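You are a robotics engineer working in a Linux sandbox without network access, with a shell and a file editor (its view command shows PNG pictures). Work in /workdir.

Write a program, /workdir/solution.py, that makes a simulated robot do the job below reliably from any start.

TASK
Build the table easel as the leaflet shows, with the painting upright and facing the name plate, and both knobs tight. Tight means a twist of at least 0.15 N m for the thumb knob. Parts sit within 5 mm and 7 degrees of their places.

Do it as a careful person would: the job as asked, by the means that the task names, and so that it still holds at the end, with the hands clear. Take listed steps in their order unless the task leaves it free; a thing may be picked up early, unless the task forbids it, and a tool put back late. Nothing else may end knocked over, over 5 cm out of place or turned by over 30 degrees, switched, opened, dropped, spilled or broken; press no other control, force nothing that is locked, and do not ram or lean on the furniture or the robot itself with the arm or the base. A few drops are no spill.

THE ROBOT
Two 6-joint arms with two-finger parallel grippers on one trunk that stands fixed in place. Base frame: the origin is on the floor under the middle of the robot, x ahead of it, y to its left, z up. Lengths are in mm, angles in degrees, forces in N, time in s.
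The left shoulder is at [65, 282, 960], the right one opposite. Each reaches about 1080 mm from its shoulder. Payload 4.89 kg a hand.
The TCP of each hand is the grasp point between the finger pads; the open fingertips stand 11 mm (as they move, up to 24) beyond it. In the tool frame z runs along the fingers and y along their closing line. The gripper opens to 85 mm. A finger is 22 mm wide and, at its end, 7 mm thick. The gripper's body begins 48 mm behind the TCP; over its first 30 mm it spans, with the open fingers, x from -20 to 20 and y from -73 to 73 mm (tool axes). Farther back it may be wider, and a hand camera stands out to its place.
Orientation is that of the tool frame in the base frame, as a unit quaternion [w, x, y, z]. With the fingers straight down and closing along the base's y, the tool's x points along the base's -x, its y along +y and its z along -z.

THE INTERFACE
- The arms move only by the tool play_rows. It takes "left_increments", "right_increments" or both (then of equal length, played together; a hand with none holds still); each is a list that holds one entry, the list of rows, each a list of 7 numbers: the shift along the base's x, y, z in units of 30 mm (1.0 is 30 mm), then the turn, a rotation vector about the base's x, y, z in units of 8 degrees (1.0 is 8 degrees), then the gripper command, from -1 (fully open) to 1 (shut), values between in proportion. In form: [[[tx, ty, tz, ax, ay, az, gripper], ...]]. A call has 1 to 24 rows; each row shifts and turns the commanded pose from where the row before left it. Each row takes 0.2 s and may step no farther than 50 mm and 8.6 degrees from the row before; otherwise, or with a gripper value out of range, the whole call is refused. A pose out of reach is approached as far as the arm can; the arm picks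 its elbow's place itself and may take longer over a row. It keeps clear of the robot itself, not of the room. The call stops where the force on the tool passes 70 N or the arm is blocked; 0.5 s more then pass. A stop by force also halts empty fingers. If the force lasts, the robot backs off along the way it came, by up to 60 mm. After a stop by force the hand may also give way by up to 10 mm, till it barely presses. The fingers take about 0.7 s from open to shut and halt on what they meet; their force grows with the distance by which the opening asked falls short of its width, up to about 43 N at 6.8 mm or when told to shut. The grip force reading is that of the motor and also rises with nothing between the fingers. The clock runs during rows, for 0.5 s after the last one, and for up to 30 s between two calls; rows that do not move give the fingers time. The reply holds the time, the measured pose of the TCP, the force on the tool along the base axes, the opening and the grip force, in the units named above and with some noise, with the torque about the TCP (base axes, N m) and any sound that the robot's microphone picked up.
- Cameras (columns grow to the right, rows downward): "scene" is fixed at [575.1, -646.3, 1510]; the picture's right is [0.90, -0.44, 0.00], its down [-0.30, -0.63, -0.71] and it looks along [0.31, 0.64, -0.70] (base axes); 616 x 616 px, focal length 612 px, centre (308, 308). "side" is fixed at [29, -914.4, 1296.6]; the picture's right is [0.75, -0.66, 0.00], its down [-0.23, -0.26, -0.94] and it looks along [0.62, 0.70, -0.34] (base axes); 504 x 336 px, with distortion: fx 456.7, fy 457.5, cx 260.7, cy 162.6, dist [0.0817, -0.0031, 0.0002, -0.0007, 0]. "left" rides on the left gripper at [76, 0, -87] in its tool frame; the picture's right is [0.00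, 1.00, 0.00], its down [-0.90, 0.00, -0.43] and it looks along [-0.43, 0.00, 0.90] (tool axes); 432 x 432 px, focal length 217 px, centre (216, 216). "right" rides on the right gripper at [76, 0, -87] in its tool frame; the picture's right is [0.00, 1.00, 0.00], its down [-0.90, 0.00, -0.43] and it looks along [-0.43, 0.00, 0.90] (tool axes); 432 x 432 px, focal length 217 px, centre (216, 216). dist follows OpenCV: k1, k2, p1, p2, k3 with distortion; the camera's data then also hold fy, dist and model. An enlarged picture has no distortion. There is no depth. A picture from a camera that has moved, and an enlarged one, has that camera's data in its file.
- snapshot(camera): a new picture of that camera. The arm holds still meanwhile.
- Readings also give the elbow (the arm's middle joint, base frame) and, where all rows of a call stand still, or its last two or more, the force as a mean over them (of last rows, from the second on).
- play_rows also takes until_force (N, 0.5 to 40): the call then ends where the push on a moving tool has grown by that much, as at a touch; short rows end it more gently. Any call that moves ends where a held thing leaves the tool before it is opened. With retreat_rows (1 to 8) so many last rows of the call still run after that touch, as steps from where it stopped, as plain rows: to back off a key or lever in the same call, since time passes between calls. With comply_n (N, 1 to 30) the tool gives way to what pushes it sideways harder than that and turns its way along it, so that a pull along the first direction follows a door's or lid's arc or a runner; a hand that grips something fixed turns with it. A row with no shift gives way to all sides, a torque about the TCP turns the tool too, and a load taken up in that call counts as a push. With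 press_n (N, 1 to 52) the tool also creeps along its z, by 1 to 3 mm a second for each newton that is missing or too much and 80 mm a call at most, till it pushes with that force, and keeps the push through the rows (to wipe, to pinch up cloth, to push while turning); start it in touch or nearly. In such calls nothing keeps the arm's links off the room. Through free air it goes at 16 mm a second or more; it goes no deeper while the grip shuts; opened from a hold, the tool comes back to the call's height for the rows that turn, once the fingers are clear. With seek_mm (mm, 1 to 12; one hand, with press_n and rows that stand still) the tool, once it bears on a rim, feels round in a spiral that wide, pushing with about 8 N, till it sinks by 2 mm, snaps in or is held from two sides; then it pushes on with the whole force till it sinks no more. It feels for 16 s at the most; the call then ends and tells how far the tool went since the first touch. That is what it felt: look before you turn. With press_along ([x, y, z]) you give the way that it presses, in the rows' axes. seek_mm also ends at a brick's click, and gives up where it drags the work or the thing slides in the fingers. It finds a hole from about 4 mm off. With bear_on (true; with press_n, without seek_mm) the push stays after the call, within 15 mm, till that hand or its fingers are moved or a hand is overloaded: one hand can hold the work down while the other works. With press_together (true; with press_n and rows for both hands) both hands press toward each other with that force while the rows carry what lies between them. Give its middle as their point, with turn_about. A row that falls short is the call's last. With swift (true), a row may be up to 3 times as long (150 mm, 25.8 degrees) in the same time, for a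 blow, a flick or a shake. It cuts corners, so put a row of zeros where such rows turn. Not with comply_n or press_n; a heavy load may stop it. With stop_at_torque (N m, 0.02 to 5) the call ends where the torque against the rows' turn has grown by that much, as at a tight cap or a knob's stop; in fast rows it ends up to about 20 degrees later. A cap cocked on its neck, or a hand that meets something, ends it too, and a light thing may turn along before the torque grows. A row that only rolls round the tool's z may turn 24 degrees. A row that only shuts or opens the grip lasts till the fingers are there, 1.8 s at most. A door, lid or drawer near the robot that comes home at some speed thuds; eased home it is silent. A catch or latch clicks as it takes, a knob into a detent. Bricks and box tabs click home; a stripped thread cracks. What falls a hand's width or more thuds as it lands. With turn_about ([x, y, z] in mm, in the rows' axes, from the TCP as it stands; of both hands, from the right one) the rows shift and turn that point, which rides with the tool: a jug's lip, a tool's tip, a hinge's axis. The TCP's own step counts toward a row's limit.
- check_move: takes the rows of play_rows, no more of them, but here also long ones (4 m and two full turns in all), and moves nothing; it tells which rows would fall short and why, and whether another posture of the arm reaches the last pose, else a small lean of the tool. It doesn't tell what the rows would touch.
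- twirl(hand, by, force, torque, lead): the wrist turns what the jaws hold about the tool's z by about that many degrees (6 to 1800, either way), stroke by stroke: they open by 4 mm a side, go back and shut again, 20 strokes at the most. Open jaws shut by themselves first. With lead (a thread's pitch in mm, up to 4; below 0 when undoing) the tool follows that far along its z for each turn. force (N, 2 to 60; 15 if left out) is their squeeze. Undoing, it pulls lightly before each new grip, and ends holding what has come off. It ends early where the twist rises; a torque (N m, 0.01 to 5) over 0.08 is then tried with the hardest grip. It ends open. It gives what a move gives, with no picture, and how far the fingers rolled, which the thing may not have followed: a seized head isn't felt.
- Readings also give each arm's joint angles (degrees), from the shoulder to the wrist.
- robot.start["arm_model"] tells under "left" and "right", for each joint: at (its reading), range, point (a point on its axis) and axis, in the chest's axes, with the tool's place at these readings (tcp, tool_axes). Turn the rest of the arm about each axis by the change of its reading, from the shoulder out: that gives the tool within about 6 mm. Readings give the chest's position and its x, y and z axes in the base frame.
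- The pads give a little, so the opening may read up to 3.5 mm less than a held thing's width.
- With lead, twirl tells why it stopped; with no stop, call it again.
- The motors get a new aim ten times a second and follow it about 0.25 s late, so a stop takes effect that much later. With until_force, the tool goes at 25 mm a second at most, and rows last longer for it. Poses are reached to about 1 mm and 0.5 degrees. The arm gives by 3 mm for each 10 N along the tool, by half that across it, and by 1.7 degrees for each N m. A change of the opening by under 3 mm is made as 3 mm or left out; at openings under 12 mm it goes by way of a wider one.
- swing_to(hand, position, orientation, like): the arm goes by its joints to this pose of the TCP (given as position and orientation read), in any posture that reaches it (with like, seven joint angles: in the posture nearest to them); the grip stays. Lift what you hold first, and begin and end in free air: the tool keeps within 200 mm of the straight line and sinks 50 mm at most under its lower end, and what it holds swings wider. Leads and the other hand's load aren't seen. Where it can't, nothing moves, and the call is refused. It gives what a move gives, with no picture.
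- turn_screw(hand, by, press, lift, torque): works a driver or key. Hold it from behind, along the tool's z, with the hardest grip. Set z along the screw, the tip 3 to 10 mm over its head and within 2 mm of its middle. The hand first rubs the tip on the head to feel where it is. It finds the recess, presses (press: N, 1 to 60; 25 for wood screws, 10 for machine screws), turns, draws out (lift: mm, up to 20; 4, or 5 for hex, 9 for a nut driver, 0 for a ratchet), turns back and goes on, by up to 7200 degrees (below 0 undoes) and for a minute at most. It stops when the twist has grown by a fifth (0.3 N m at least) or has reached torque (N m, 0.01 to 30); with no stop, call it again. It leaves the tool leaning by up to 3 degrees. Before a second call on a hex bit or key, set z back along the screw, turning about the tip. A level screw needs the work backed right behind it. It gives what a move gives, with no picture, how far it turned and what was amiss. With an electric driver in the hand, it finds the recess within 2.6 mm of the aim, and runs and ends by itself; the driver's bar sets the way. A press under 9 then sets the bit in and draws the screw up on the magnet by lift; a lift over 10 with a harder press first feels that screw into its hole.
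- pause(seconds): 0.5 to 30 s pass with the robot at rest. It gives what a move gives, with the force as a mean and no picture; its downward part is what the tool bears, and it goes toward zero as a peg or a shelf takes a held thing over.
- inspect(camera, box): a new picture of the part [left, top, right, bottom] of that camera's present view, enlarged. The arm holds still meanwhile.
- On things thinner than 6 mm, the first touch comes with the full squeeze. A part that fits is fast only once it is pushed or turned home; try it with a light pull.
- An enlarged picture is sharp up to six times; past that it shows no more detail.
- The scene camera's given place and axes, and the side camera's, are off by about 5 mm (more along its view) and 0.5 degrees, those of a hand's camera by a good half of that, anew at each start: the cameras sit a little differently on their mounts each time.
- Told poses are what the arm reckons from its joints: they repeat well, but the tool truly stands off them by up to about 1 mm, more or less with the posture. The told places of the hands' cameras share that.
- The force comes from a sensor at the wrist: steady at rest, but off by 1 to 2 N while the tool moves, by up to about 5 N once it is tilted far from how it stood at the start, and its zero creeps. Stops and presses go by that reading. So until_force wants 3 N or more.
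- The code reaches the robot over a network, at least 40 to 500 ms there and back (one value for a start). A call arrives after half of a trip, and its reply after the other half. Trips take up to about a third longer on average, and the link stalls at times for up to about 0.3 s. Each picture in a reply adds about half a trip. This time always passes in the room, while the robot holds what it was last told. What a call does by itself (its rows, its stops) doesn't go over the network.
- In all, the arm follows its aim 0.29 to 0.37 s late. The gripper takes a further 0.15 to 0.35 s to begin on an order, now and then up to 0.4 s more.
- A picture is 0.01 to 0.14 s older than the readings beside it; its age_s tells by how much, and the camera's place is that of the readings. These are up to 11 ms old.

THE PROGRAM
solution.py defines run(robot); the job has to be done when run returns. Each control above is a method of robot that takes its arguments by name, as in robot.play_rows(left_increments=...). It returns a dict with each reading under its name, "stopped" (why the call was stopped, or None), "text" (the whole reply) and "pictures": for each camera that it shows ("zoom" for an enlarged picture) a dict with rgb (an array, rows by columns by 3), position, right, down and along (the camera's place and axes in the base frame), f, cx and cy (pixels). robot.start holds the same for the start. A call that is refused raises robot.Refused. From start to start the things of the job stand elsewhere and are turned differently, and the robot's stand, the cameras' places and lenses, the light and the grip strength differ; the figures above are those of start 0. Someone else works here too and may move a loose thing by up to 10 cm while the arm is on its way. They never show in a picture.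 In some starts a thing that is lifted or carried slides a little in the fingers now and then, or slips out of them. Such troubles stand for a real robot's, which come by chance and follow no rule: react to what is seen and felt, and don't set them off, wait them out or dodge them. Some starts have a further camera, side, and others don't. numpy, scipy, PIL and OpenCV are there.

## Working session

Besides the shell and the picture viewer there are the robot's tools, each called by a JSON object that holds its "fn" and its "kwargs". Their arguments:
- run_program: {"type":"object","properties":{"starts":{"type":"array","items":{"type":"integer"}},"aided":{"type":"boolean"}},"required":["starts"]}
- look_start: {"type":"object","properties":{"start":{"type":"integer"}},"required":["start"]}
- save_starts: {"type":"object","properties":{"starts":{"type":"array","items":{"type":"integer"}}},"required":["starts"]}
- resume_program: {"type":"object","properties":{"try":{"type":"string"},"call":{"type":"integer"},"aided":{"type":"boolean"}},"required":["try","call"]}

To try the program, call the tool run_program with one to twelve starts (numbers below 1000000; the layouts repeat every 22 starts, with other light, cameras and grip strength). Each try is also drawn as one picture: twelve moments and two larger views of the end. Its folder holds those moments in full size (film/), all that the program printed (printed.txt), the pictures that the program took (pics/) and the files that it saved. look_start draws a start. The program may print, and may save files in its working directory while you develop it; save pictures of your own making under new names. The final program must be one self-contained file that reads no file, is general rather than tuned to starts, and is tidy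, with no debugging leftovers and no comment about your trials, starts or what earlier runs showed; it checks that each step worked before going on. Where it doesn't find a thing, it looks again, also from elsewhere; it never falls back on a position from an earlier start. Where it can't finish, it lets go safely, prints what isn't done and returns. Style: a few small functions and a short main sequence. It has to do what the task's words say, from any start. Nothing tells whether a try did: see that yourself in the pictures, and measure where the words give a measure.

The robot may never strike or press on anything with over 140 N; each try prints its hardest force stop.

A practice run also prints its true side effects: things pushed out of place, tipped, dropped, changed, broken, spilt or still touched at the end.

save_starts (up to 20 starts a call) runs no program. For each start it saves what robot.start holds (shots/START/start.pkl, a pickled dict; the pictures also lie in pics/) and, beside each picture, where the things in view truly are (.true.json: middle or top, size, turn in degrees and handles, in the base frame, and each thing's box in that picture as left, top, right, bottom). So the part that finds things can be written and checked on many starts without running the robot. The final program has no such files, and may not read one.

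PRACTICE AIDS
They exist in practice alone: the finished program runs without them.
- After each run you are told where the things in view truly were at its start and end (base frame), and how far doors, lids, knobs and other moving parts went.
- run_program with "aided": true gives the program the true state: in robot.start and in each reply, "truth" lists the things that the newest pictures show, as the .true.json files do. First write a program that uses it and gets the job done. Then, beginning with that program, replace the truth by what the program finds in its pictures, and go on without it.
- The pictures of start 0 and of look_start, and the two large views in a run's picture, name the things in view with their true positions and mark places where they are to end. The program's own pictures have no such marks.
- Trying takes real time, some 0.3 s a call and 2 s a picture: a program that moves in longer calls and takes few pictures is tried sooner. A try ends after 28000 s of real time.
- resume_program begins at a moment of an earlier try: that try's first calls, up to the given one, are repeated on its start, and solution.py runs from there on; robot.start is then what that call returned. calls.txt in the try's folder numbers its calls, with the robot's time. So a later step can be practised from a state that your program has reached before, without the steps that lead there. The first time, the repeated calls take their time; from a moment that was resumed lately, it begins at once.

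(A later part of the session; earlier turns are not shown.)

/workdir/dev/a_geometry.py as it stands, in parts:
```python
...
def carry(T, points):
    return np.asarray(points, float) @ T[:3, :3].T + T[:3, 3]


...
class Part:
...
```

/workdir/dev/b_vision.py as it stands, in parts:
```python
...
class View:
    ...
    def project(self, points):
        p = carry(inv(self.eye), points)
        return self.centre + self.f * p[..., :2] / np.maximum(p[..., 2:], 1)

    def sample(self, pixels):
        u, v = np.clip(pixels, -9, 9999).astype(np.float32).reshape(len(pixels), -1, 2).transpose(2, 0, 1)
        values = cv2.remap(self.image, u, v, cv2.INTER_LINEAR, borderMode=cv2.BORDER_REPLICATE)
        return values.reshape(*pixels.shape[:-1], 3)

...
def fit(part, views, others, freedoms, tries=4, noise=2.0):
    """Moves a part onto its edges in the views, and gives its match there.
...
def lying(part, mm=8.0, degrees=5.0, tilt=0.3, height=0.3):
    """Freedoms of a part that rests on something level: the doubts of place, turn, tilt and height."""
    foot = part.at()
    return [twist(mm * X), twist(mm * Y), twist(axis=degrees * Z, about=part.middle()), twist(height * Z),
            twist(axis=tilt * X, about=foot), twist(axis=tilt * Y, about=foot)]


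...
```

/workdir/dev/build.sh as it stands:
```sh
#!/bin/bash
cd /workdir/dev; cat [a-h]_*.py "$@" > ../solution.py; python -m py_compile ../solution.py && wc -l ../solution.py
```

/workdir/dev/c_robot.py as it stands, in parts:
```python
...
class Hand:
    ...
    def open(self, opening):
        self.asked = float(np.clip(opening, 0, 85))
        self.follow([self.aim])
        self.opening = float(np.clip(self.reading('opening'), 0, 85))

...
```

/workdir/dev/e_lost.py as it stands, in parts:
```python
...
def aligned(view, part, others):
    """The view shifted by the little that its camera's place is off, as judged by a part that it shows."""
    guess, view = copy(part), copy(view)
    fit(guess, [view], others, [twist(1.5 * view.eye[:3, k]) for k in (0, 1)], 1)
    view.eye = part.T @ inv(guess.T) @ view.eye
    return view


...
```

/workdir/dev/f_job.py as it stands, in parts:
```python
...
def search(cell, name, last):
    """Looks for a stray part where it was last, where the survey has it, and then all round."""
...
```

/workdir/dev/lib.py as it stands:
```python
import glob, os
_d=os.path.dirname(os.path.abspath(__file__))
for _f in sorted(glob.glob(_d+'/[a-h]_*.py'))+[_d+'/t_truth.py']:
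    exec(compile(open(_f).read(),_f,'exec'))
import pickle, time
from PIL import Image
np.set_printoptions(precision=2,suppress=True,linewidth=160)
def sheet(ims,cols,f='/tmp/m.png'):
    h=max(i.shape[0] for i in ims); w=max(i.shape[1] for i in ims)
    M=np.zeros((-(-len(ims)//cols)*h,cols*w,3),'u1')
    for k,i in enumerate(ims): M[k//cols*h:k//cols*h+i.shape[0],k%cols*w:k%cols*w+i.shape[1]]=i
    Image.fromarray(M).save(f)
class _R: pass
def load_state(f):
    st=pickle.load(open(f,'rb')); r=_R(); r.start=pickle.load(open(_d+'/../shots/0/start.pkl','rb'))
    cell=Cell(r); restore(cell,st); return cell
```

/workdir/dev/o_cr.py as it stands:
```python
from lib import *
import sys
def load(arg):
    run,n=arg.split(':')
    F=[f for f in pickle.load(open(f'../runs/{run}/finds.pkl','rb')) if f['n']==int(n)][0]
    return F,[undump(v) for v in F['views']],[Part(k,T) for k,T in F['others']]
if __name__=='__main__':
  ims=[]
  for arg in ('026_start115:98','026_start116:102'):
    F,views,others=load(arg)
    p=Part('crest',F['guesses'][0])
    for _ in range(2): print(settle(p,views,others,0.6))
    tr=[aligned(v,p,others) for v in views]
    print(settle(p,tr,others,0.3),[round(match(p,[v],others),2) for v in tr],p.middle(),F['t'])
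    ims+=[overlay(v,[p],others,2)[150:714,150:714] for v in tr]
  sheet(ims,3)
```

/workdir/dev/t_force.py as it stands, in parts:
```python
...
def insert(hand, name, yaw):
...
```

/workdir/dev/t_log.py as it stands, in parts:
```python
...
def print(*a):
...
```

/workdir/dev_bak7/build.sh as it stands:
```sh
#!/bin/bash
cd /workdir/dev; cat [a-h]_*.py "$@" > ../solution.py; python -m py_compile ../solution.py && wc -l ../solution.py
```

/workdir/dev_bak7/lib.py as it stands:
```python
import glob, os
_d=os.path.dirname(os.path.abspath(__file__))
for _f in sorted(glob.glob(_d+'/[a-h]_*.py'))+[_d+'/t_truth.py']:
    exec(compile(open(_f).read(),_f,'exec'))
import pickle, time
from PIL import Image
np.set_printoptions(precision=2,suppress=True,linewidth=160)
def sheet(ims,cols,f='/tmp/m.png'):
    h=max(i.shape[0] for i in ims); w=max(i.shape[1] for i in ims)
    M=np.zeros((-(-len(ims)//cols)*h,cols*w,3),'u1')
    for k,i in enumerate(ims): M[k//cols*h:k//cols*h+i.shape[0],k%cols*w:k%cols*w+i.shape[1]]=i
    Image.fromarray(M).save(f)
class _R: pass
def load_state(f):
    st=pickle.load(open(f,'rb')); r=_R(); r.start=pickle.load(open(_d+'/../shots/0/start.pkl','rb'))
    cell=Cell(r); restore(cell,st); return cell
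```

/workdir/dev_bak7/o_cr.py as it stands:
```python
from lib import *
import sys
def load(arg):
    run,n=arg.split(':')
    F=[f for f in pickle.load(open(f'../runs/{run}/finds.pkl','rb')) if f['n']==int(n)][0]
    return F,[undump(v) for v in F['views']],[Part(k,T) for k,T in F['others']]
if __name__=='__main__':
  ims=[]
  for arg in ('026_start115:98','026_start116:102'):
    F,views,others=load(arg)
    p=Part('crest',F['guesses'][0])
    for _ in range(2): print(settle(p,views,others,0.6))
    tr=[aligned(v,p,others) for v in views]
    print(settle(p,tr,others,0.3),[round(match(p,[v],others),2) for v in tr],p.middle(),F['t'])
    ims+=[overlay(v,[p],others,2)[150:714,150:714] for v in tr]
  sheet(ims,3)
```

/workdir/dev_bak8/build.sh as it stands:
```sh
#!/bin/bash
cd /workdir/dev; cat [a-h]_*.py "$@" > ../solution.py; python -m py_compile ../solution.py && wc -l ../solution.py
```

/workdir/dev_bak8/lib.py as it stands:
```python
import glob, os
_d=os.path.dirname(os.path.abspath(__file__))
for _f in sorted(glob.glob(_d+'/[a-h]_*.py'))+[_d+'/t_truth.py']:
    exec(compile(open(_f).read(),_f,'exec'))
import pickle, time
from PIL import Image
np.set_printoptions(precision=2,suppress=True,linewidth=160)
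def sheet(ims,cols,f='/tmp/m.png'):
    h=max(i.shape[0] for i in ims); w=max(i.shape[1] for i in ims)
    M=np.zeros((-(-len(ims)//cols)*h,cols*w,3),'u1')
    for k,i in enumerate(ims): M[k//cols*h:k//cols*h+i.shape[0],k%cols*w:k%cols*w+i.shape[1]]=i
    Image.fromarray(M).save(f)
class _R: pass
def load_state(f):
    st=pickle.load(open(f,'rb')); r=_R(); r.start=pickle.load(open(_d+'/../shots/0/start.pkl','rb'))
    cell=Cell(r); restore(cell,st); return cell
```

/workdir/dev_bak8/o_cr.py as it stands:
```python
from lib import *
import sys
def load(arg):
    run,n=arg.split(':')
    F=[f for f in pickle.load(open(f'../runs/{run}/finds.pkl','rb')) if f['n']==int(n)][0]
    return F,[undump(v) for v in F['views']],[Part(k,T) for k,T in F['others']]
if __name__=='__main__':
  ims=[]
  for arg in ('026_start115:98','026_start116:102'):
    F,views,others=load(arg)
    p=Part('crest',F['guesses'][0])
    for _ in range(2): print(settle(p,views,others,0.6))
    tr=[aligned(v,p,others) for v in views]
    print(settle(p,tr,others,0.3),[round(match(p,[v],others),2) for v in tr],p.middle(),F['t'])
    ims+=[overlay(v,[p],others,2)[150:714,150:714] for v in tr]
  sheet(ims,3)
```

View /tmp/m.png

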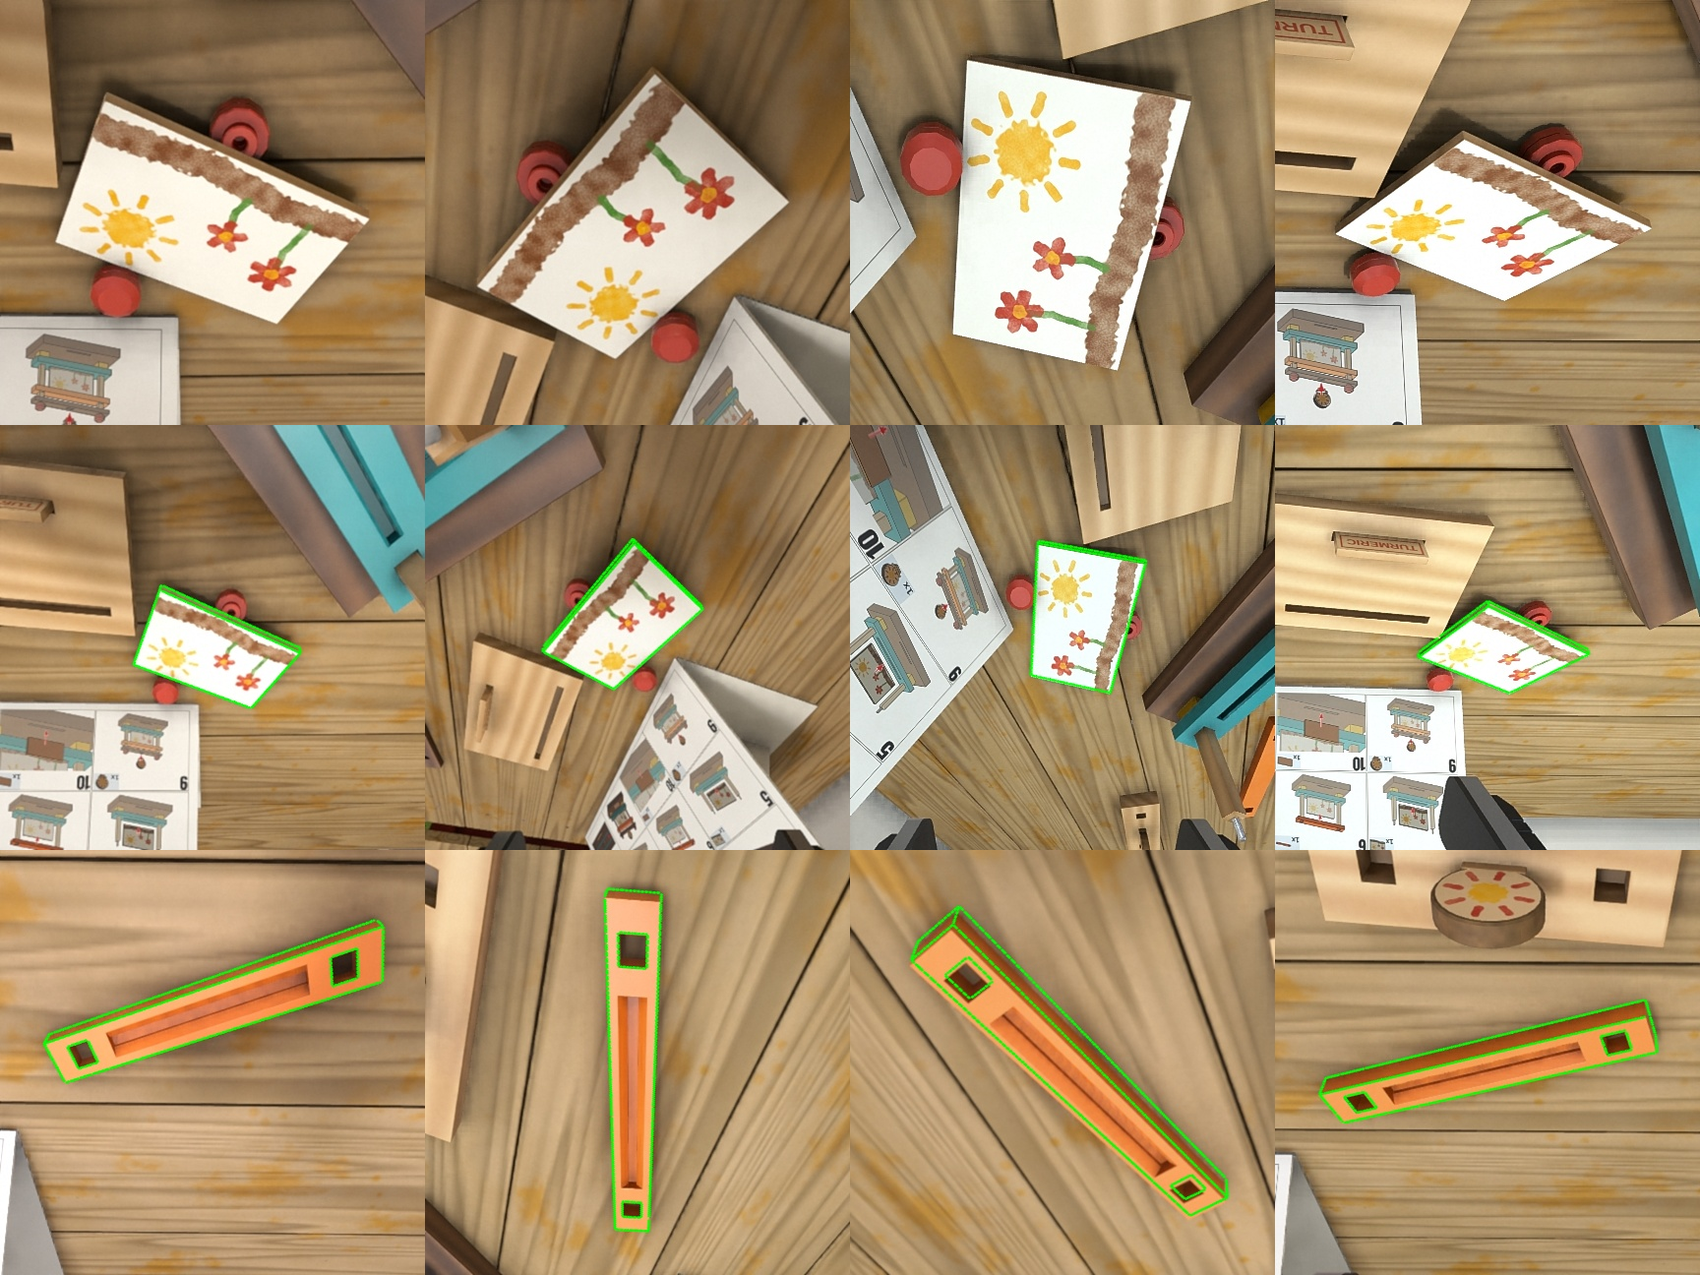

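```bash
cd /workdir/dev; cat > /tmp/e.py <<'EOF'
import sys; sys.path.insert(0,'/workdir/dev')
from lib import *
from o_cr import load
F,views,others=load('028_start128:58'); p=Part('bar',F['found'])
ims=[]
for v in views:
    v=aligned(v,p,others)
    g=np.stack(np.meshgrid(np.arange(-120,120,.2),np.arange(-20,20,.2)),-1)
    P=carry(p.T,np.dstack([g,np.full(g.shape[:2],16)]))
    im=(v.sample(v.project(P))/16)**2-8; ims.append(im.clip(0,255).astype('u1'))
    gy=norm(np.gradient(im[:,450:750].mean(1),axis=0),axis=1); pk=[round(-20+.2*k,1) for k in range(1,199) if gy[k]>gy[k-1] and gy[k]>=gy[k+1] and gy[k]>1.2]
    gx=norm(np.gradient(im[85:115].mean(0),axis=0),axis=1); pkx=[round(-120+.2*k,1) for k in range(1,1199) if gx[k]>gx[k-1] and gx[k]>=gx[k+1] and gx[k]>2.5]
    print(pk,pkx)
F,views,others=load('028_start131:67'); p=[o for o in others if o.kind=='panel block'][0]
for v in views[:1]+views[3:]:
    q=copy(p); print(fit(q,[v],[o for o in others if o is not p],lying(q,4,2)))
    g=np.stack(np.meshgrid(np.arange(-120,120,.2),np.arange(15,60,.2)),-1)
    P=carry(q.T,np.dstack([g,np.full(g.shape[:2],18)]))
    im=(v.sample(v.project(P))/16)**2-8; ims.append(im.clip(0,255).astype('u1'))
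    gy=norm(np.gradient(im[:,450:750].mean(1),axis=0),axis=1); pk=[round(15+.2*k,1) for k in range(1,223) if gy[k]>gy[k-1] and gy[k]>=gy[k+1] and gy[k]>1.2]
    gx=norm(np.gradient(im[90:110].mean(0),axis=0),axis=1); pkx=[round(-120+.2*k,1) for k in range(1,1199) if gx[k]>gx[k-1] and gx[k]>=gx[k+1] and gx[k]>2.5]
    print(pk,pkx)
sheet(ims,1)
EOF
python3 /tmp/e.py
```

```text
[-14.0, -8.2, -3.8, -1.4, -0.4, 5.2, 8.4, 14.2, 16.0, 18.0] [-110.2, -95.6, -90.0, -80.6, -66.6, -64.0, -61.2, 65.0, 66.6, 80.6, 92.4, 94.6, 95.8, 97.0, 109.8]
[-18.2, -15.6, -14.0, -12.6, -8.4, -3.4, 2.2, 3.0, 5.4, 8.4, 12.6, 14.0, 15.4, 17.6, 19.2] [-109.6, -95.8, -83.4, -80.4, -66.4, -59.8, 66.6, 80.4, 81.4, 84.8, 87.2, 95.8, 110.0, 113.0, 113.8, 115.0, 116.6, 118.6]
[-14.0, -8.2, 0.2, 1.8, 4.0, 8.4, 14.2, 19.4] [-115.6, -114.0, -112.2, -110.0, -95.6, -80.6, -66.6, 59.4, 60.0, 62.6, 66.4, 80.8, 95.6, 110.4]
[-14.0, -8.0, -1.2, 1.4, 3.6, 8.2, 14.2] [-110.0, -95.4, -80.6, -66.4, -63.4, 66.6, 80.6, 82.6, 94.4, 95.8, 110.0, 112.0, 116.0]
0.967679699278828
[19.2, 24.6, 27.2, 31.0, 34.8, 36.6, 38.6, 40.6, 52.4, 54.6, 56.6] [-119.2, -115.8, -115.0, -103.0, -102.2, -90.6, -88.0, -69.6]
0.9647433703975357
[18.8, 19.8, 24.2, 25.8, 26.6, 28.4, 29.6, 31.0, 33.2, 36.8, 39.0, 40.2, 53.2, 54.8, 56.6] [-119.6, -117.4, -116.8, -115.4, -111.2, -110.0, -102.0, -97.4, -96.0, -87.0, -85.0, -83.6, -66.6, -64.8, 65.4, 67.4, 68.2]
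```

View /tmp/m.png

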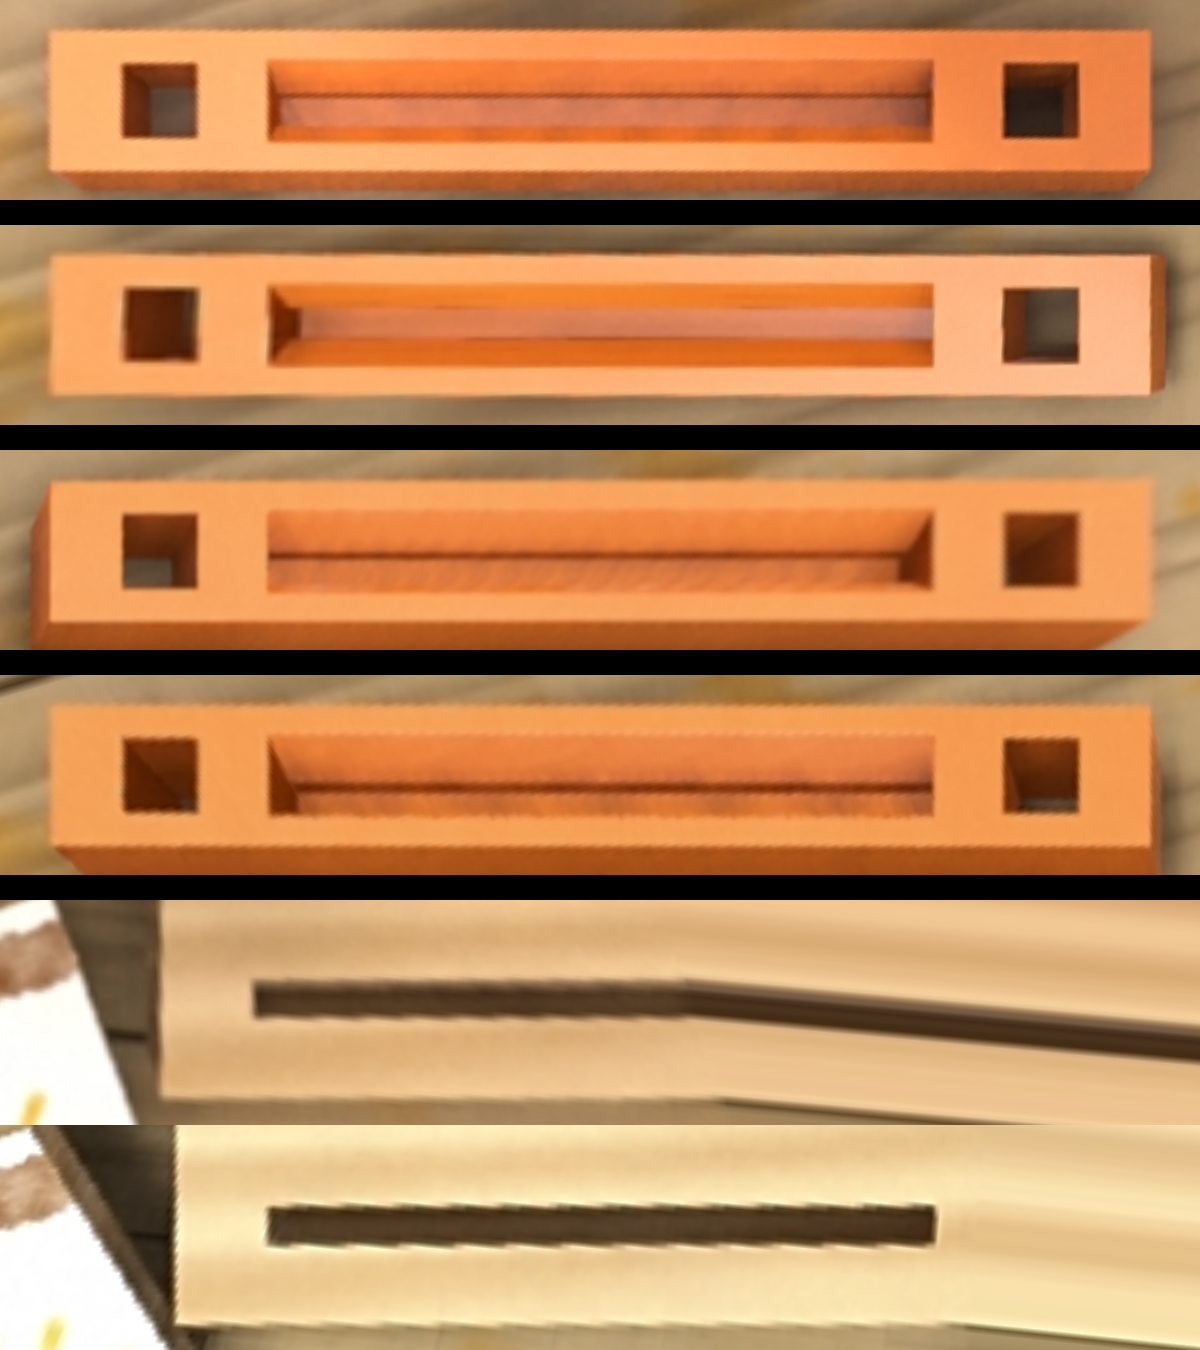

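```bash
cd /workdir; python3 - <<'EOF'
import re,glob,numpy as np
rows=[]
for f in sorted(glob.glob('runs/02[4-8]*/log.txt')):
    prev=''
    for l in open(f):
        m=re.search(r'\[(\d+)\] off aim \[([^]]*)\] \[([^]]*)\] (.*) F',l)
        if m:
            d=np.linalg.norm(np.array(m[2].split(),float)); r=np.linalg.norm(np.array(m[3].split(),float))
            if (d>5 or r>2.5) and not (f.find('028_start137')>0 and int(m[1])>544): rows.append((f[5:17],m[1],round(d,1),round(r,1),m[4][:40],prev[:60].strip()))
        else: prev=l
print(len(rows))
for r in rows[:45]: print(r)
EOF
```

```text
115
('024_start38/', '240', np.float64(2.0), np.float64(16.1), "rest 1 {'press_n': 8, 'press_along': [0,", 'touch 778.5 778.9762728890496 [0.0, 0.9, 0.1] [-0.14, -0.03,')
('024_start38/', '242', np.float64(5.4), np.float64(0.0), 'rest 2 {}', 'RESULT 50 8 0 asked -24 lag [-1.6  14.07  0.34] [ -0.11   0.')
('025_start38/', '380', np.float64(26.5), np.float64(0.9), 'rest 2 {}', 'find#19 [375] knob at [ 669. -630.] -> None true None cpu')
('025_start38/', '381', np.float64(25.1), np.float64(1.0), 'rest 2 {}', 'find#19 [375] knob at [ 669. -630.] -> None true None cpu')
('025_start38/', '383', np.float64(25.1), np.float64(1.0), 'rest 0 {}', 'find#19 [375] knob at [ 669. -630.] -> None true None cpu')
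('025_start38/', '409', np.float64(25.1), np.float64(0.8), 'rest 2 {}', 'find#22 [403] knob at [ 970. -349.] -> None true ([942.0,')
('026_start114', '685', np.float64(108.5), np.float64(3.3), 'rest 2 {}', 'find#124 [679] crest at [648. -19.] -> None true ([807.0,')
('026_start114', '686', np.float64(108.5), np.float64(3.3), 'rest 2 {}', 'find#124 [679] crest at [648. -19.] -> None true ([807.0,')
('026_start114', '688', np.float64(108.4), np.float64(3.3), 'rest 2 {}', 'find#124 [679] crest at [648. -19.] -> None true ([807.0,')
('026_start115', '273', np.float64(5.1), np.float64(0.3), "rest 0 {'until_force': 8}", 'fit#63 [269] t=599 check_hold rail q=0.91 moved [-0.01')
('026_start117', '275', np.float64(26.4), np.float64(1.4), 'rest 2 {}', 'fit#53 [274] t=664 locate painting q=0.52 moved [-2.07 -')
('026_start117', '319', np.float64(6.4), np.float64(0.5), 'rest 2 {}', 'fit#59 [318] t=793 slide painting q=0.94 moved [12.12  5')
('026_start117', '332', np.float64(14.5), np.float64(0.3), "rest 1 {'press_n': 10, 'press_along': [0", 'fit#61 [329] t=835 locate painting q=0.99 moved [ 0.79 -')
('026_start118', '338', np.float64(15.2), np.float64(0.5), "rest 1 {'press_n': 10, 'press_along': [0", '[337] stop: stopped in row 5 (right hand): the force o')
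('026_start118', '340', np.float64(16.5), np.float64(0.4), 'rest 2 {}', 'fit#64 [339] t=770 slide painting q=0.54 moved [-11.07')
('026_start118', '356', np.float64(16.0), np.float64(0.2), "rest 1 {'press_n': 10, 'press_along': [0", '[355] stop: stopped in row 5 (right hand): the force o')
('026_start118', '358', np.float64(17.1), np.float64(0.2), 'rest 2 {}', 'fit#67 [357] t=835 slide painting q=0.49 moved [-15.17')
('026_start118', '373', np.float64(15.6), np.float64(0.2), "rest 1 {'press_n': 10, 'press_along': [0", '[372] stop: stopped in row 5 (right hand): the force o')
('026_start118', '375', np.float64(16.9), np.float64(0.2), 'rest 2 {}', 'fit#70 [374] t=902 slide painting q=0.50 moved [-13.03')
('026_start118', '391', np.float64(15.5), np.float64(0.2), "rest 1 {'press_n': 10, 'press_along': [0", '[390] stop: stopped in row 5 (right hand): the force o')
('026_start118', '393', np.float64(17.9), np.float64(0.1), 'rest 2 {}', 'fit#73 [392] t=970 slide painting q=0.47 moved [-6.03 10')
('026_start118', '408', np.float64(14.4), np.float64(0.1), "rest 1 {'press_n': 10, 'press_along': [0", '[407] stop: stopped in row 5 (right hand): the force o')
('026_start118', '410', np.float64(16.4), np.float64(0.1), 'rest 2 {}', 'fit#76 [409] t=1037 slide painting q=0.49 moved [-13.46')
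('026_start118', '427', np.float64(15.7), np.float64(0.3), "rest 1 {'press_n': 10, 'press_along': [0", '[426] stop: stopped in row 5 (right hand): the force o')
('026_start118', '429', np.float64(17.2), np.float64(0.3), 'rest 2 {}', 'fit#79 [428] t=1104 slide painting q=0.50 moved [-11.7')
('026_start118', '482', np.float64(14.9), np.float64(0.3), "rest 1 {'press_n': 10, 'press_along': [0", '[481] stop: stopped in row 5 (right hand): the force o')
('026_start118', '484', np.float64(16.9), np.float64(0.3), 'rest 2 {}', 'fit#85 [483] t=1296 slide painting q=0.54 moved [-15.77')
('026_start118', '499', np.float64(14.9), np.float64(0.1), "rest 1 {'press_n': 10, 'press_along': [0", '[498] stop: stopped in row 5 (right hand): the force o')
('026_start118', '501', np.float64(16.3), np.float64(0.2), 'rest 2 {}', 'fit#88 [500] t=1365 slide painting q=0.47 moved [-12.43')
('026_start118', '517', np.float64(14.7), np.float64(0.5), "rest 1 {'press_n': 10, 'press_along': [0", '[516] stop: stopped in row 5 (right hand): the force o')
('026_start118', '519', np.float64(16.4), np.float64(0.5), 'rest 2 {}', 'fit#91 [518] t=1434 slide painting q=0.54 moved [-11.84')
('026_start118', '535', np.float64(15.0), np.float64(0.1), "rest 1 {'press_n': 10, 'press_along': [0", '[534] stop: stopped in row 5 (right hand): the force o')
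('026_start118', '537', np.float64(16.1), np.float64(0.3), 'rest 2 {}', 'fit#94 [536] t=1505 slide painting q=0.48 moved [-9.07 1')
('026_start118', '553', np.float64(15.6), np.float64(0.3), "rest 1 {'press_n': 10, 'press_along': [0", '[552] stop: stopped in row 5 (right hand): the force o')
('026_start118', '555', np.float64(17.4), np.float64(0.3), 'rest 2 {}', 'fit#97 [554] t=1572 slide painting q=0.51 moved [-13.25')
('026_start118', '571', np.float64(14.7), np.float64(0.1), "rest 1 {'press_n': 10, 'press_along': [0", '[570] stop: stopped in row 5 (right hand): the force o')
('026_start118', '573', np.float64(16.6), np.float64(0.4), 'rest 2 {}', 'fit#100 [572] t=1640 slide painting q=0.50 moved [-13.86')
('026_start118', '627', np.float64(14.8), np.float64(0.6), "rest 1 {'press_n': 10, 'press_along': [0", '[626] stop: stopped in row 5 (right hand): the force o')
('026_start118', '629', np.float64(16.5), np.float64(0.3), 'rest 2 {}', 'fit#106 [628] t=1835 slide painting q=0.55 moved [-8.04')
('026_start118', '644', np.float64(15.0), np.float64(0.3), "rest 1 {'press_n': 10, 'press_along': [0", '[643] stop: stopped in row 5 (right hand): the force o')
('026_start118', '646', np.float64(16.2), np.float64(0.2), 'rest 2 {}', 'fit#109 [645] t=1902 slide painting q=0.48 moved [-12.3')
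('026_start118', '663', np.float64(10.4), np.float64(0.3), "rest 1 {'press_n': 10, 'press_along': [0", '[662] stop: stopped in row 5 (right hand): the force o')
('026_start118', '708', np.float64(13.0), np.float64(0.2), "rest 1 {'press_n': 10, 'press_along': [0", '[707] stop: stopped in row 5 (right hand): the force o')
('026_start118', '753', np.float64(9.7), np.float64(0.2), "rest 1 {'press_n': 10, 'press_along': [0", '[752] stop: stopped in row 5 (right hand): the force o')
('026_start119', '305', np.float64(9.8), np.float64(0.5), 'rest 2 {}', 'find#54 [297] painting at [ 648. -356.] -> tilt 22 q 0.56')
```

```bash
cd /workdir; ls; cat build.sh; cd dev; wc -l *.py | tail -60; cat a_geometry.py
```

```text
__pycache__
brief.sh
dev
dev_bak1
dev_bak2
dev_bak3
dev_bak4
dev_bak5
dev_bak6
dev_bak7
dev_bak8
mont.py
pics
runs
shots
solution.py
start0
vs.py
   300 a_geometry.py
   162 b_vision.py
   189 c_robot.py
   360 d_plan.py
   131 e_find.py
   179 e_lost.py
     7 ed.py
   461 f_job.py
    46 g_main.py
    16 lib.py
    28 o_calib.py
    16 o_cr.py
    37 o_cr2.py
     8 o_d2.py
     8 o_d3.py
    12 o_d4.py
     8 o_dbg.py
    27 o_drop.py
    14 o_f.py
     8 o_f2.py
    27 o_face.py
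     9 o_face2.py
    25 o_feat.py
    27 o_feat2.py
    80 o_fing.py
    21 o_hold.py
    15 o_inv.py
    31 o_knob.py
    18 o_lens.py
    10 o_list.py
     5 o_m2.py
    17 o_map.py
    10 o_occ.py
    36 o_plan.py
    15 o_re.py
    26 o_refit.py
    21 o_resid.py
    46 o_right.py
    16 o_s.py
    16 o_s2.py
    19 o_sh.py
    11 o_shape.py
    19 o_shape2.py
    17 o_shape3.py
     8 o_show.py
    16 o_stats.py
    18 o_stud.py
    11 o_tab.py
    18 t_collect.py
    43 t_drop.py
    34 t_force.py
    20 t_job.py
   198 t_log.py
    16 t_resume.py
    48 t_truth.py
    55 t_x.py
    35 util.py
    44 x0.py
  3118 total
"""Builds the table easel: posts, collars, ledge, painting, clamp bar, rail, knobs, crest, plate.

Poses are 4 x 4 matrices in the base frame (mm, degrees). A part's frame lies in the middle of
its underside, with x along its length and -y toward its front.
"""
from contextlib import suppress
from copy import copy
from functools import cache, cached_property
from heapq import heappop, heappush
from itertools import islice, product, takewhile

import cv2
import numpy as np
from numpy.linalg import inv, norm
from numpy.lib.stride_tricks import sliding_window_view
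from scipy.ndimage import gaussian_filter1d, maximum_filter, maximum_filter1d
from scipy.spatial.transform import Rotation

TABLE = 740.0
X, Y, Z = np.eye(3)


class Trouble(Exception):
    """A step did not work out; lost is a part that is not where it was thought to be."""

    def __init__(self, text, lost=None):
        super().__init__(text)
        self.lost = lost


# ---------------------------------------------------------------- poses

def shift(x=0.0, y=0.0, z=0.0):
    T = np.eye(4)
    T[:3, 3] = x, y, z
    return T


def turn(vector, about=(0, 0, 0)):
    """Rotation by a rotation vector (degrees) about a point."""
    T = np.eye(4)
    T[:3, :3] = Rotation.from_rotvec(vector, degrees=True).as_matrix()
    T[:3, 3] = about - T[:3, :3] @ about
    return T


def carry(T, points):
    return np.asarray(points, float) @ T[:3, :3].T + T[:3, 3]


def gap(A, B):
    """Shift and rotation vector that lead from pose A to pose B."""
    return B[:3, 3] - A[:3, 3], Rotation.from_matrix(B[:3, :3] @ A[:3, :3].T).as_rotvec(degrees=True)


def line(A, B, step=40.0, angle=7.0):
    """Evenly spaced poses from A (left out) to B."""
    d, r = gap(A, B)
    n = int(max(norm(d) / step, norm(r) / angle)) + 1
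    return [shift(*d * k / n) @ turn(r * k / n, A[:3, 3]) @ A for k in range(1, n + 1)]


def heading(T):
    return np.degrees(np.arctan2(T[1, 0], T[0, 0]))


def upright(T):
    return T[2, 2] > 0.9995


def over(T, height):
    """A tool pose drawn back, upward if it can be, square to the line along which the fingers close."""
    up = Z - T[2, 1] * T[:3, 1] - T[2, 1] ** 4 * T[:3, 2]
    return shift(*height * up / norm(up)) @ T


def tool(point, yaw=0.0, lean=0.0):
    """Fingers down at a point; they lean toward the heading yaw, away from the camera."""
    return shift(*point) @ turn(yaw * Z) @ turn((180 - lean) * Y)


def twist(slide=(0, 0, 0), axis=(0, 0, 0), about=(0, 0, 0)):
    """A small motion: a slide (mm) and a turn (degrees) about a point."""
    w = np.radians(axis)
    return np.r_[slide - np.cross(w, about), w]


def flow(motion):
    """The rigid motion that a twist leads to."""
    v, w = motion[:3], motion[3:]
    return shift(*v + np.cross(w, v) / 2 + np.cross(w, np.cross(w, v)) / 6) @ turn(np.degrees(w))


# ---------------------------------------------------------------- the parts' shapes

def oblong(lx, ly, z, x=0.0, y=0.0):
    return np.array([(x + a * lx / 2, y + b * ly / 2, z) for a, b in ((1, 1), (-1, 1), (-1, -1), (1, -1))])


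def circle(r, z, n=12):
    a = (np.arange(n) + 0.5) * 2 * np.pi / n
    return np.c_[r * np.cos(a), r * np.sin(a), np.full(n, z)]


def edge(a, b, face, other, outline=False):
    """Samples along an edge: point, step to the next, normals of both faces, seen only as an outline."""
    n = max(2, round(norm(b - a) / 0.7))
    rest = np.r_[(b - a) / (n + 1), face / norm(face), other / norm(other), outline]
    return [np.r_[a + (b - a) * (k + 1) / (n + 1), rest] for k in range(n)]


def loft(*rings, round_=False):
    """Edges of the convex body that spans these polygons."""
    rings = np.array(rings)
    along = np.roll(rings, -1, 1) - rings
    sides = np.cross(along[:-1], np.diff(rings, axis=0))
    cap = np.cross(along[0, 0], along[0, 1])
    faces = [np.tile(-cap, (rings.shape[1], 1)), *sides, np.tile(cap, (rings.shape[1], 1))]
    out = []
    for i, k in product(range(len(rings)), range(rings.shape[1])):
        out += edge(rings[i, k], rings[i, k] + along[i, k], faces[i][k], faces[i + 1][k])
        if i:
            out += edge(rings[i - 1, k], rings[i, k], faces[i][k], faces[i][k - 1], round_)
    return out


def block(lx, ly, top, bottom=0.0):
    return loft(oblong(lx, ly, bottom), oblong(lx, ly, top))


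def rim(ring, normal=Z):
    return [s for a, b in zip(ring, np.roll(ring, -1, 0)) for s in edge(a, b, normal, normal)]


def bores(ring, depth, places):
    """Rims of holes that go right through, at these places along x."""
    return [s for x in places for s in rim(ring + (x, 0, depth)) + rim(ring + (x, 0, 0), -Z)]


SPAN = 88.0                              # posts to either side of the easel's middle
POST_LINE, SLOT_LINE = 7.0, -37.3        # sockets and name plate slot in the base
SHOULDER = 166.0                         # a post's wood; the stud stands on it
HOLE, MORTISE = oblong(15.4, 15.4, 0), oblong(21.4, 7.4, 0)
DISC, LABEL = (circle(r, 0, n=36)[:, [1, 2, 0]] + 36 * Z for r in (25.2, 22.9))
SUN = loft(DISC - 5 * Y, DISC + 5 * Y, round_=True) + rim(LABEL - 6.2 * Y, -Y) + rim(LABEL + 6.2 * Y, Y)
STAMP = [oblong(64 - d, 18.6 - d, -3.1)[:, [0, 2, 1]] + 22 * Z for d in (0, 2.4)]
# Edges of one half of the open gripper that its own camera sees (tool frame).
JAW = np.array([
    [(11, -49.72, -25.5), (11, -49.47, 4.88)], [(11, -44.35, -25.72), (11, -44.37, 4.74)],
    [(11, -48.59, -26.97), (11, -44.59, -26.75)], [(8.56, -50.05, 10.81), (8.56, -44.48, 10.44)],
    [(-11, -42.97, -25.28), (-11, -42.98, 2.79)], [(4.98, -42.98, 10.74), (-5.01, -42.98, 10.74)],
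    [(18.16, -31, -48.18), (18.16, -20.95, -59.94)], [(18.39, -39.55, -56.09), (18.39, -32.43, -64.44)],
    [(11.37, -14.59, -49.74), (11.37, -8.04, -49.75)], [(11.43, -6.96, -49.99), (11.43, -1.05, -51.58)],
    [(7.51, -66.49, -34.04), (7.51, -60.69, -31.85)], [(-10.05, -59.61, -54.09), (-10.05, -61.07, -42.72)]])
EDGES = {
    'base': block(230, 110, 30) + rim(oblong(72, 7.4, 30, 0, SLOT_LINE))
    + rim(oblong(15, 15, 30, SPAN, POST_LINE)) + rim(oblong(15, 15, 30, -SPAN, POST_LINE)),
    'post': loft(oblong(10, 10, 0), oblong(14, 14, 2), oblong(14, 14, SHOULDER - 2.7), oblong(10.4, 10.4, SHOULDER))
    + loft(circle(3, SHOULDER), circle(3, 184.6), circle(2, 186), round_=True),
    'collar': block(27.5, 27.5, 19.75, 0.25) + bores(HOLE, 20, [0]),
    'ledge': block(220, 42, 18) + bores(HOLE, 18, [-SPAN, SPAN]) + rim(oblong(133, 10.6, 18)),
    'painting': block(130, 6, 90),
    'bar': block(220, 28, 16) + bores(HOLE, 16, [-SPAN, SPAN]) + rim(oblong(133, 10.6, 0), -Z),
    'rail': block(220, 26, 12) + bores(circle(4, 0, n=16), 12, [-SPAN, SPAN]) + bores(MORTISE, 12, [0]),
    'knob': loft(circle(13.5, 5.5), circle(13.5, 16), circle(9, 20), round_=True)
    + loft(circle(7.9, 0), circle(7.9, 5.5), round_=True) + rim(circle(3.5, 0), -Z),
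    'crest': loft(oblong(18, 4, 0), oblong(20.3, 6.3, 1.5), oblong(20.3, 6.3, 9)) + block(29.4, 12.6, 15.7, 9)
    + [s for s in SUN if s[2] > 15.7],
    'plate': block(70, 6, 34) + [s for ring in STAMP for s in rim(ring, -Y)],
    'post block': block(170, 60, 26),
    'panel block': block(170, 110, 18),
    'leaflet': block(196, 426, 268),
    'fingers': [s for a, b in np.r_[JAW, JAW * (1, -1, 1)] for s in edge(a, b, X, X)],
}
EDGES = {kind: np.array(samples) for kind, samples in EDGES.items()}
OUTLINE = {kind: samples[::13, :3] for kind, samples in EDGES.items()}
SIZE = {kind: np.ptp(samples[:, :3], axis=0) for kind, samples in EDGES.items()}
# Solid boxes of each kind of part: length, width, bottom, top.
SOLIDS = {kind: [(lx, ly, 0, lz)] for kind, (lx, ly, lz) in SIZE.items()}
SOLIDS['fingers'] = []
SOLIDS['leaflet'] = [(196, 426, 0, 90), (132, 426, 90, 180), (68, 426, 180, 268)]
SOLIDS['post'] = [(10, 10, 0, SHOULDER), (14, 14, 2, SHOULDER - 3), (4.2, 4.2, SHOULDER, 184.6)]
SOLIDS['knob'] = [(11, 11, 0, 20), (19, 19, 5.5, 16), (26, 7, 5.5, 16), (7, 26, 5.5, 16)]
SOLIDS['crest'] = [(18, 4, 0, 9), (29, 12, 9, 15), (30, 11, 15, 56), (48, 11, 29, 43), (12, 11, 56, 60)]


class Part:
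    def __init__(self, kind, T):
        self.kind, self.T = kind, T

    def at(self, x=0.0, y=0.0, z=0.0):
        return carry(self.T, (x, y, z))

    def middle(self):
        return self.at(z=SIZE[self.kind][2] / 2)

    def points(self):
        return carry(self.T, OUTLINE[self.kind])

    def underside(self):
        """The height of the highest corner of its underside."""
        return carry(self.T, oblong(*SIZE[self.kind][:2], 0))[:, 2].max()


class Solids:
    """The boxes of some parts, for questions of distance and of sight."""
    front = 0.0                          # x of the table's front edge, once it is seen

    def __init__(self, parts):
        boxes = [(inv(p.T @ shift(z=(lo + hi) / 2)), (lx / 2, ly / 2, (hi - lo) / 2))
                 for p in parts for lx, ly, lo, hi in SOLIDS[p.kind]]
        self.frames = np.array([b[0] for b in boxes]).reshape(-1, 4, 4)
        self.half = np.array([b[1] for b in boxes]).reshape(-1, 1, 3)

    def local(self, points):
        return points @ self.frames[:, :3, :3].transpose(0, 2, 1) + self.frames[:, None, :3, 3]

    def distance(self, points):
        out = np.abs(self.local(points)) - self.half
        return (norm(np.maximum(out, 0), axis=2) + np.minimum(out.max(2), 0)).min(0, initial=1e3)

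    def clearance(self, balls, table=TABLE):
        """The least distance of these balls from the solids and the table."""
        off_table = np.maximum(balls[:, 2] - table, self.front - 4 - balls[:, 0])
        return (np.minimum(self.distance(balls[:, :3]), off_table) - balls[:, 3]).min()

    def hide(self, eye, points):
        start, half = self.local(eye[None]), self.half - 0.3
        ray = self.local(points) - start + 1e-9
        a, b = (-half - start) / ray, (half - start) / ray
        enter, leave = np.minimum(a, b).max(2), np.maximum(a, b).min(2)
        return ((enter < leave) & (enter < 1) & (leave > 0)).any(0)


# ---------------------------------------------------------------- the arm's shape

UPPER, FORE, ASIDE, WRIST, HAND = 425.0, 392.2, 133.3, 100.0, 242.0


def joints(side, T):
    """Swing, upper arm, elbow, wrist pitch, wrist yaw and roll (radians), or None if out of reach."""
    z = T[:3, 2]
    w = T[:3, 3] - HAND * z - (60, side * 420, 960)
    if np.hypot(w[0], w[1]) < 280:
        return None
    swing = np.arctan2(w[1], w[0]) + side * np.arcsin(ASIDE / np.hypot(w[0], w[1]))
    ahead, left = np.array([[np.cos(swing), np.sin(swing), 0], [-np.sin(swing), np.cos(swing), 0]])
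    link = np.array([-z[2] * left[1], z[2] * left[0], z[0] * left[1] - z[1] * left[0]])
    link /= norm(link) + 1e-9
    r, h = (w - WRIST * link) @ ahead, w[2] - WRIST * link[2]
    bend = (r * r + h * h - UPPER ** 2 - FORE ** 2) / (2 * UPPER * FORE)
    pitch = np.arctan2(link[2], link @ ahead)
    roll = np.arctan2(T[:3, 1] @ link, -T[:3, 0] @ link)
    if not -0.8 < bend < 0.985 or abs(roll) > 2.95 or abs(z @ left) > 0.88 or not -1.0 < pitch < 1.65:
        return None
    elbow = np.arccos(bend)
    upper = np.arctan2(r, h) - np.arctan2(FORE * np.sin(elbow), UPPER + FORE * bend)
    return np.array([swing, upper, elbow, pitch, np.arcsin(z @ left), roll]) if upper + elbow + pitch < 4.66 else None


def links(side, q):
    """Tool pose and the balls (x, y, z, radius) of forearm and wrist at these joint angles."""
    swing, upper, elbow, pitch, yaw, roll = q
    ahead, left = np.array([[np.cos(swing), np.sin(swing), 0], [-np.sin(swing), np.cos(swing), 0]])
    knee = (60, side * 420, 960) + UPPER * (np.sin(upper) * ahead + np.cos(upper) * Z)
    end = knee + FORE * (np.sin(upper + elbow) * ahead + np.cos(upper + elbow) * Z)
    link = np.cos(pitch) * ahead + np.sin(pitch) * Z
    z = np.cos(yaw) * (np.sin(pitch) * ahead - np.cos(pitch) * Z) + np.sin(yaw) * left
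    across = np.cos(yaw) * left - np.sin(yaw) * (np.sin(pitch) * ahead - np.cos(pitch) * Z)
    first = end - side * ASIDE * left
    T = shift(*first + WRIST * link + HAND * z)
    T[:3, :3] = np.c_[np.sin(roll) * across - np.cos(roll) * link, np.cos(roll) * across + np.sin(roll) * link, z]
    balls = np.r_[np.linspace(knee, end, 9), np.linspace(end + side * 30 * left, first, 5),
                  np.linspace(first - 30 * link, first + WRIST * link, 4), [first + WRIST * link - 30 * z]]
    return T, np.c_[balls, np.full(len(balls), 52.0)]


def fingertip(opening):
    """How far the fingertips stand beyond the TCP."""
    return np.sqrt(57.0 ** 2 - (opening / 2 - 5) ** 2) - 32.0


@cache
def gripper(opening):
    """Balls (x, y, z, radius) of the gripper in the tool frame."""
    tip, y = fingertip(opening), opening / 2
    finger = [(x, y + 3.5, tip - 3.5 - 7 * k, 3.6) for x in (-7.5, 0, 7.5) for k in range(5)]
    finger += [(x, y + dy, tip - dz, r) for x in (-6, 6)
               for dy, dz, r in ((8, 27, 7), (12, 40, 9), (22, 50, 11))]
    finger += [(x, dy, z, 13) for x in (-7, 7) for dy, z in
               ((10, -61), (28, -61), (44 + y * 0.38, tip - 66), (48 + y * 0.28, -75), (46 + y * 0.3, -92))]
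    finger += [(x, y + 10 + k * (6 - y), tip - 42 - k * (14 + tip), 9) for x in (-10, 10) for k in (0, 0.3, 0.6)]
    body = [(0, 0, -85, 27), (0, 0, -112, 39)] + [(0, 0, z, 43) for z in (-140, -170, -200)]
    body += [(x, dy, z, 13) for dy in (-7, 7) for x, z in ((-45, -102), (-45, -120), (50, -125))]
    body += [(x, dy, z, 12) for dy in (-9, 9) for x, z in ((80, -97), (73, -107), (87, -109), (80, -118))]
    return np.r_[finger, np.array(finger) * (1, -1, 1, 1), body]


def placed(T, balls):
    return np.c_[carry(T, balls[:, :3]), balls[:, 3]]cat: build.sh: No such file or directory
```

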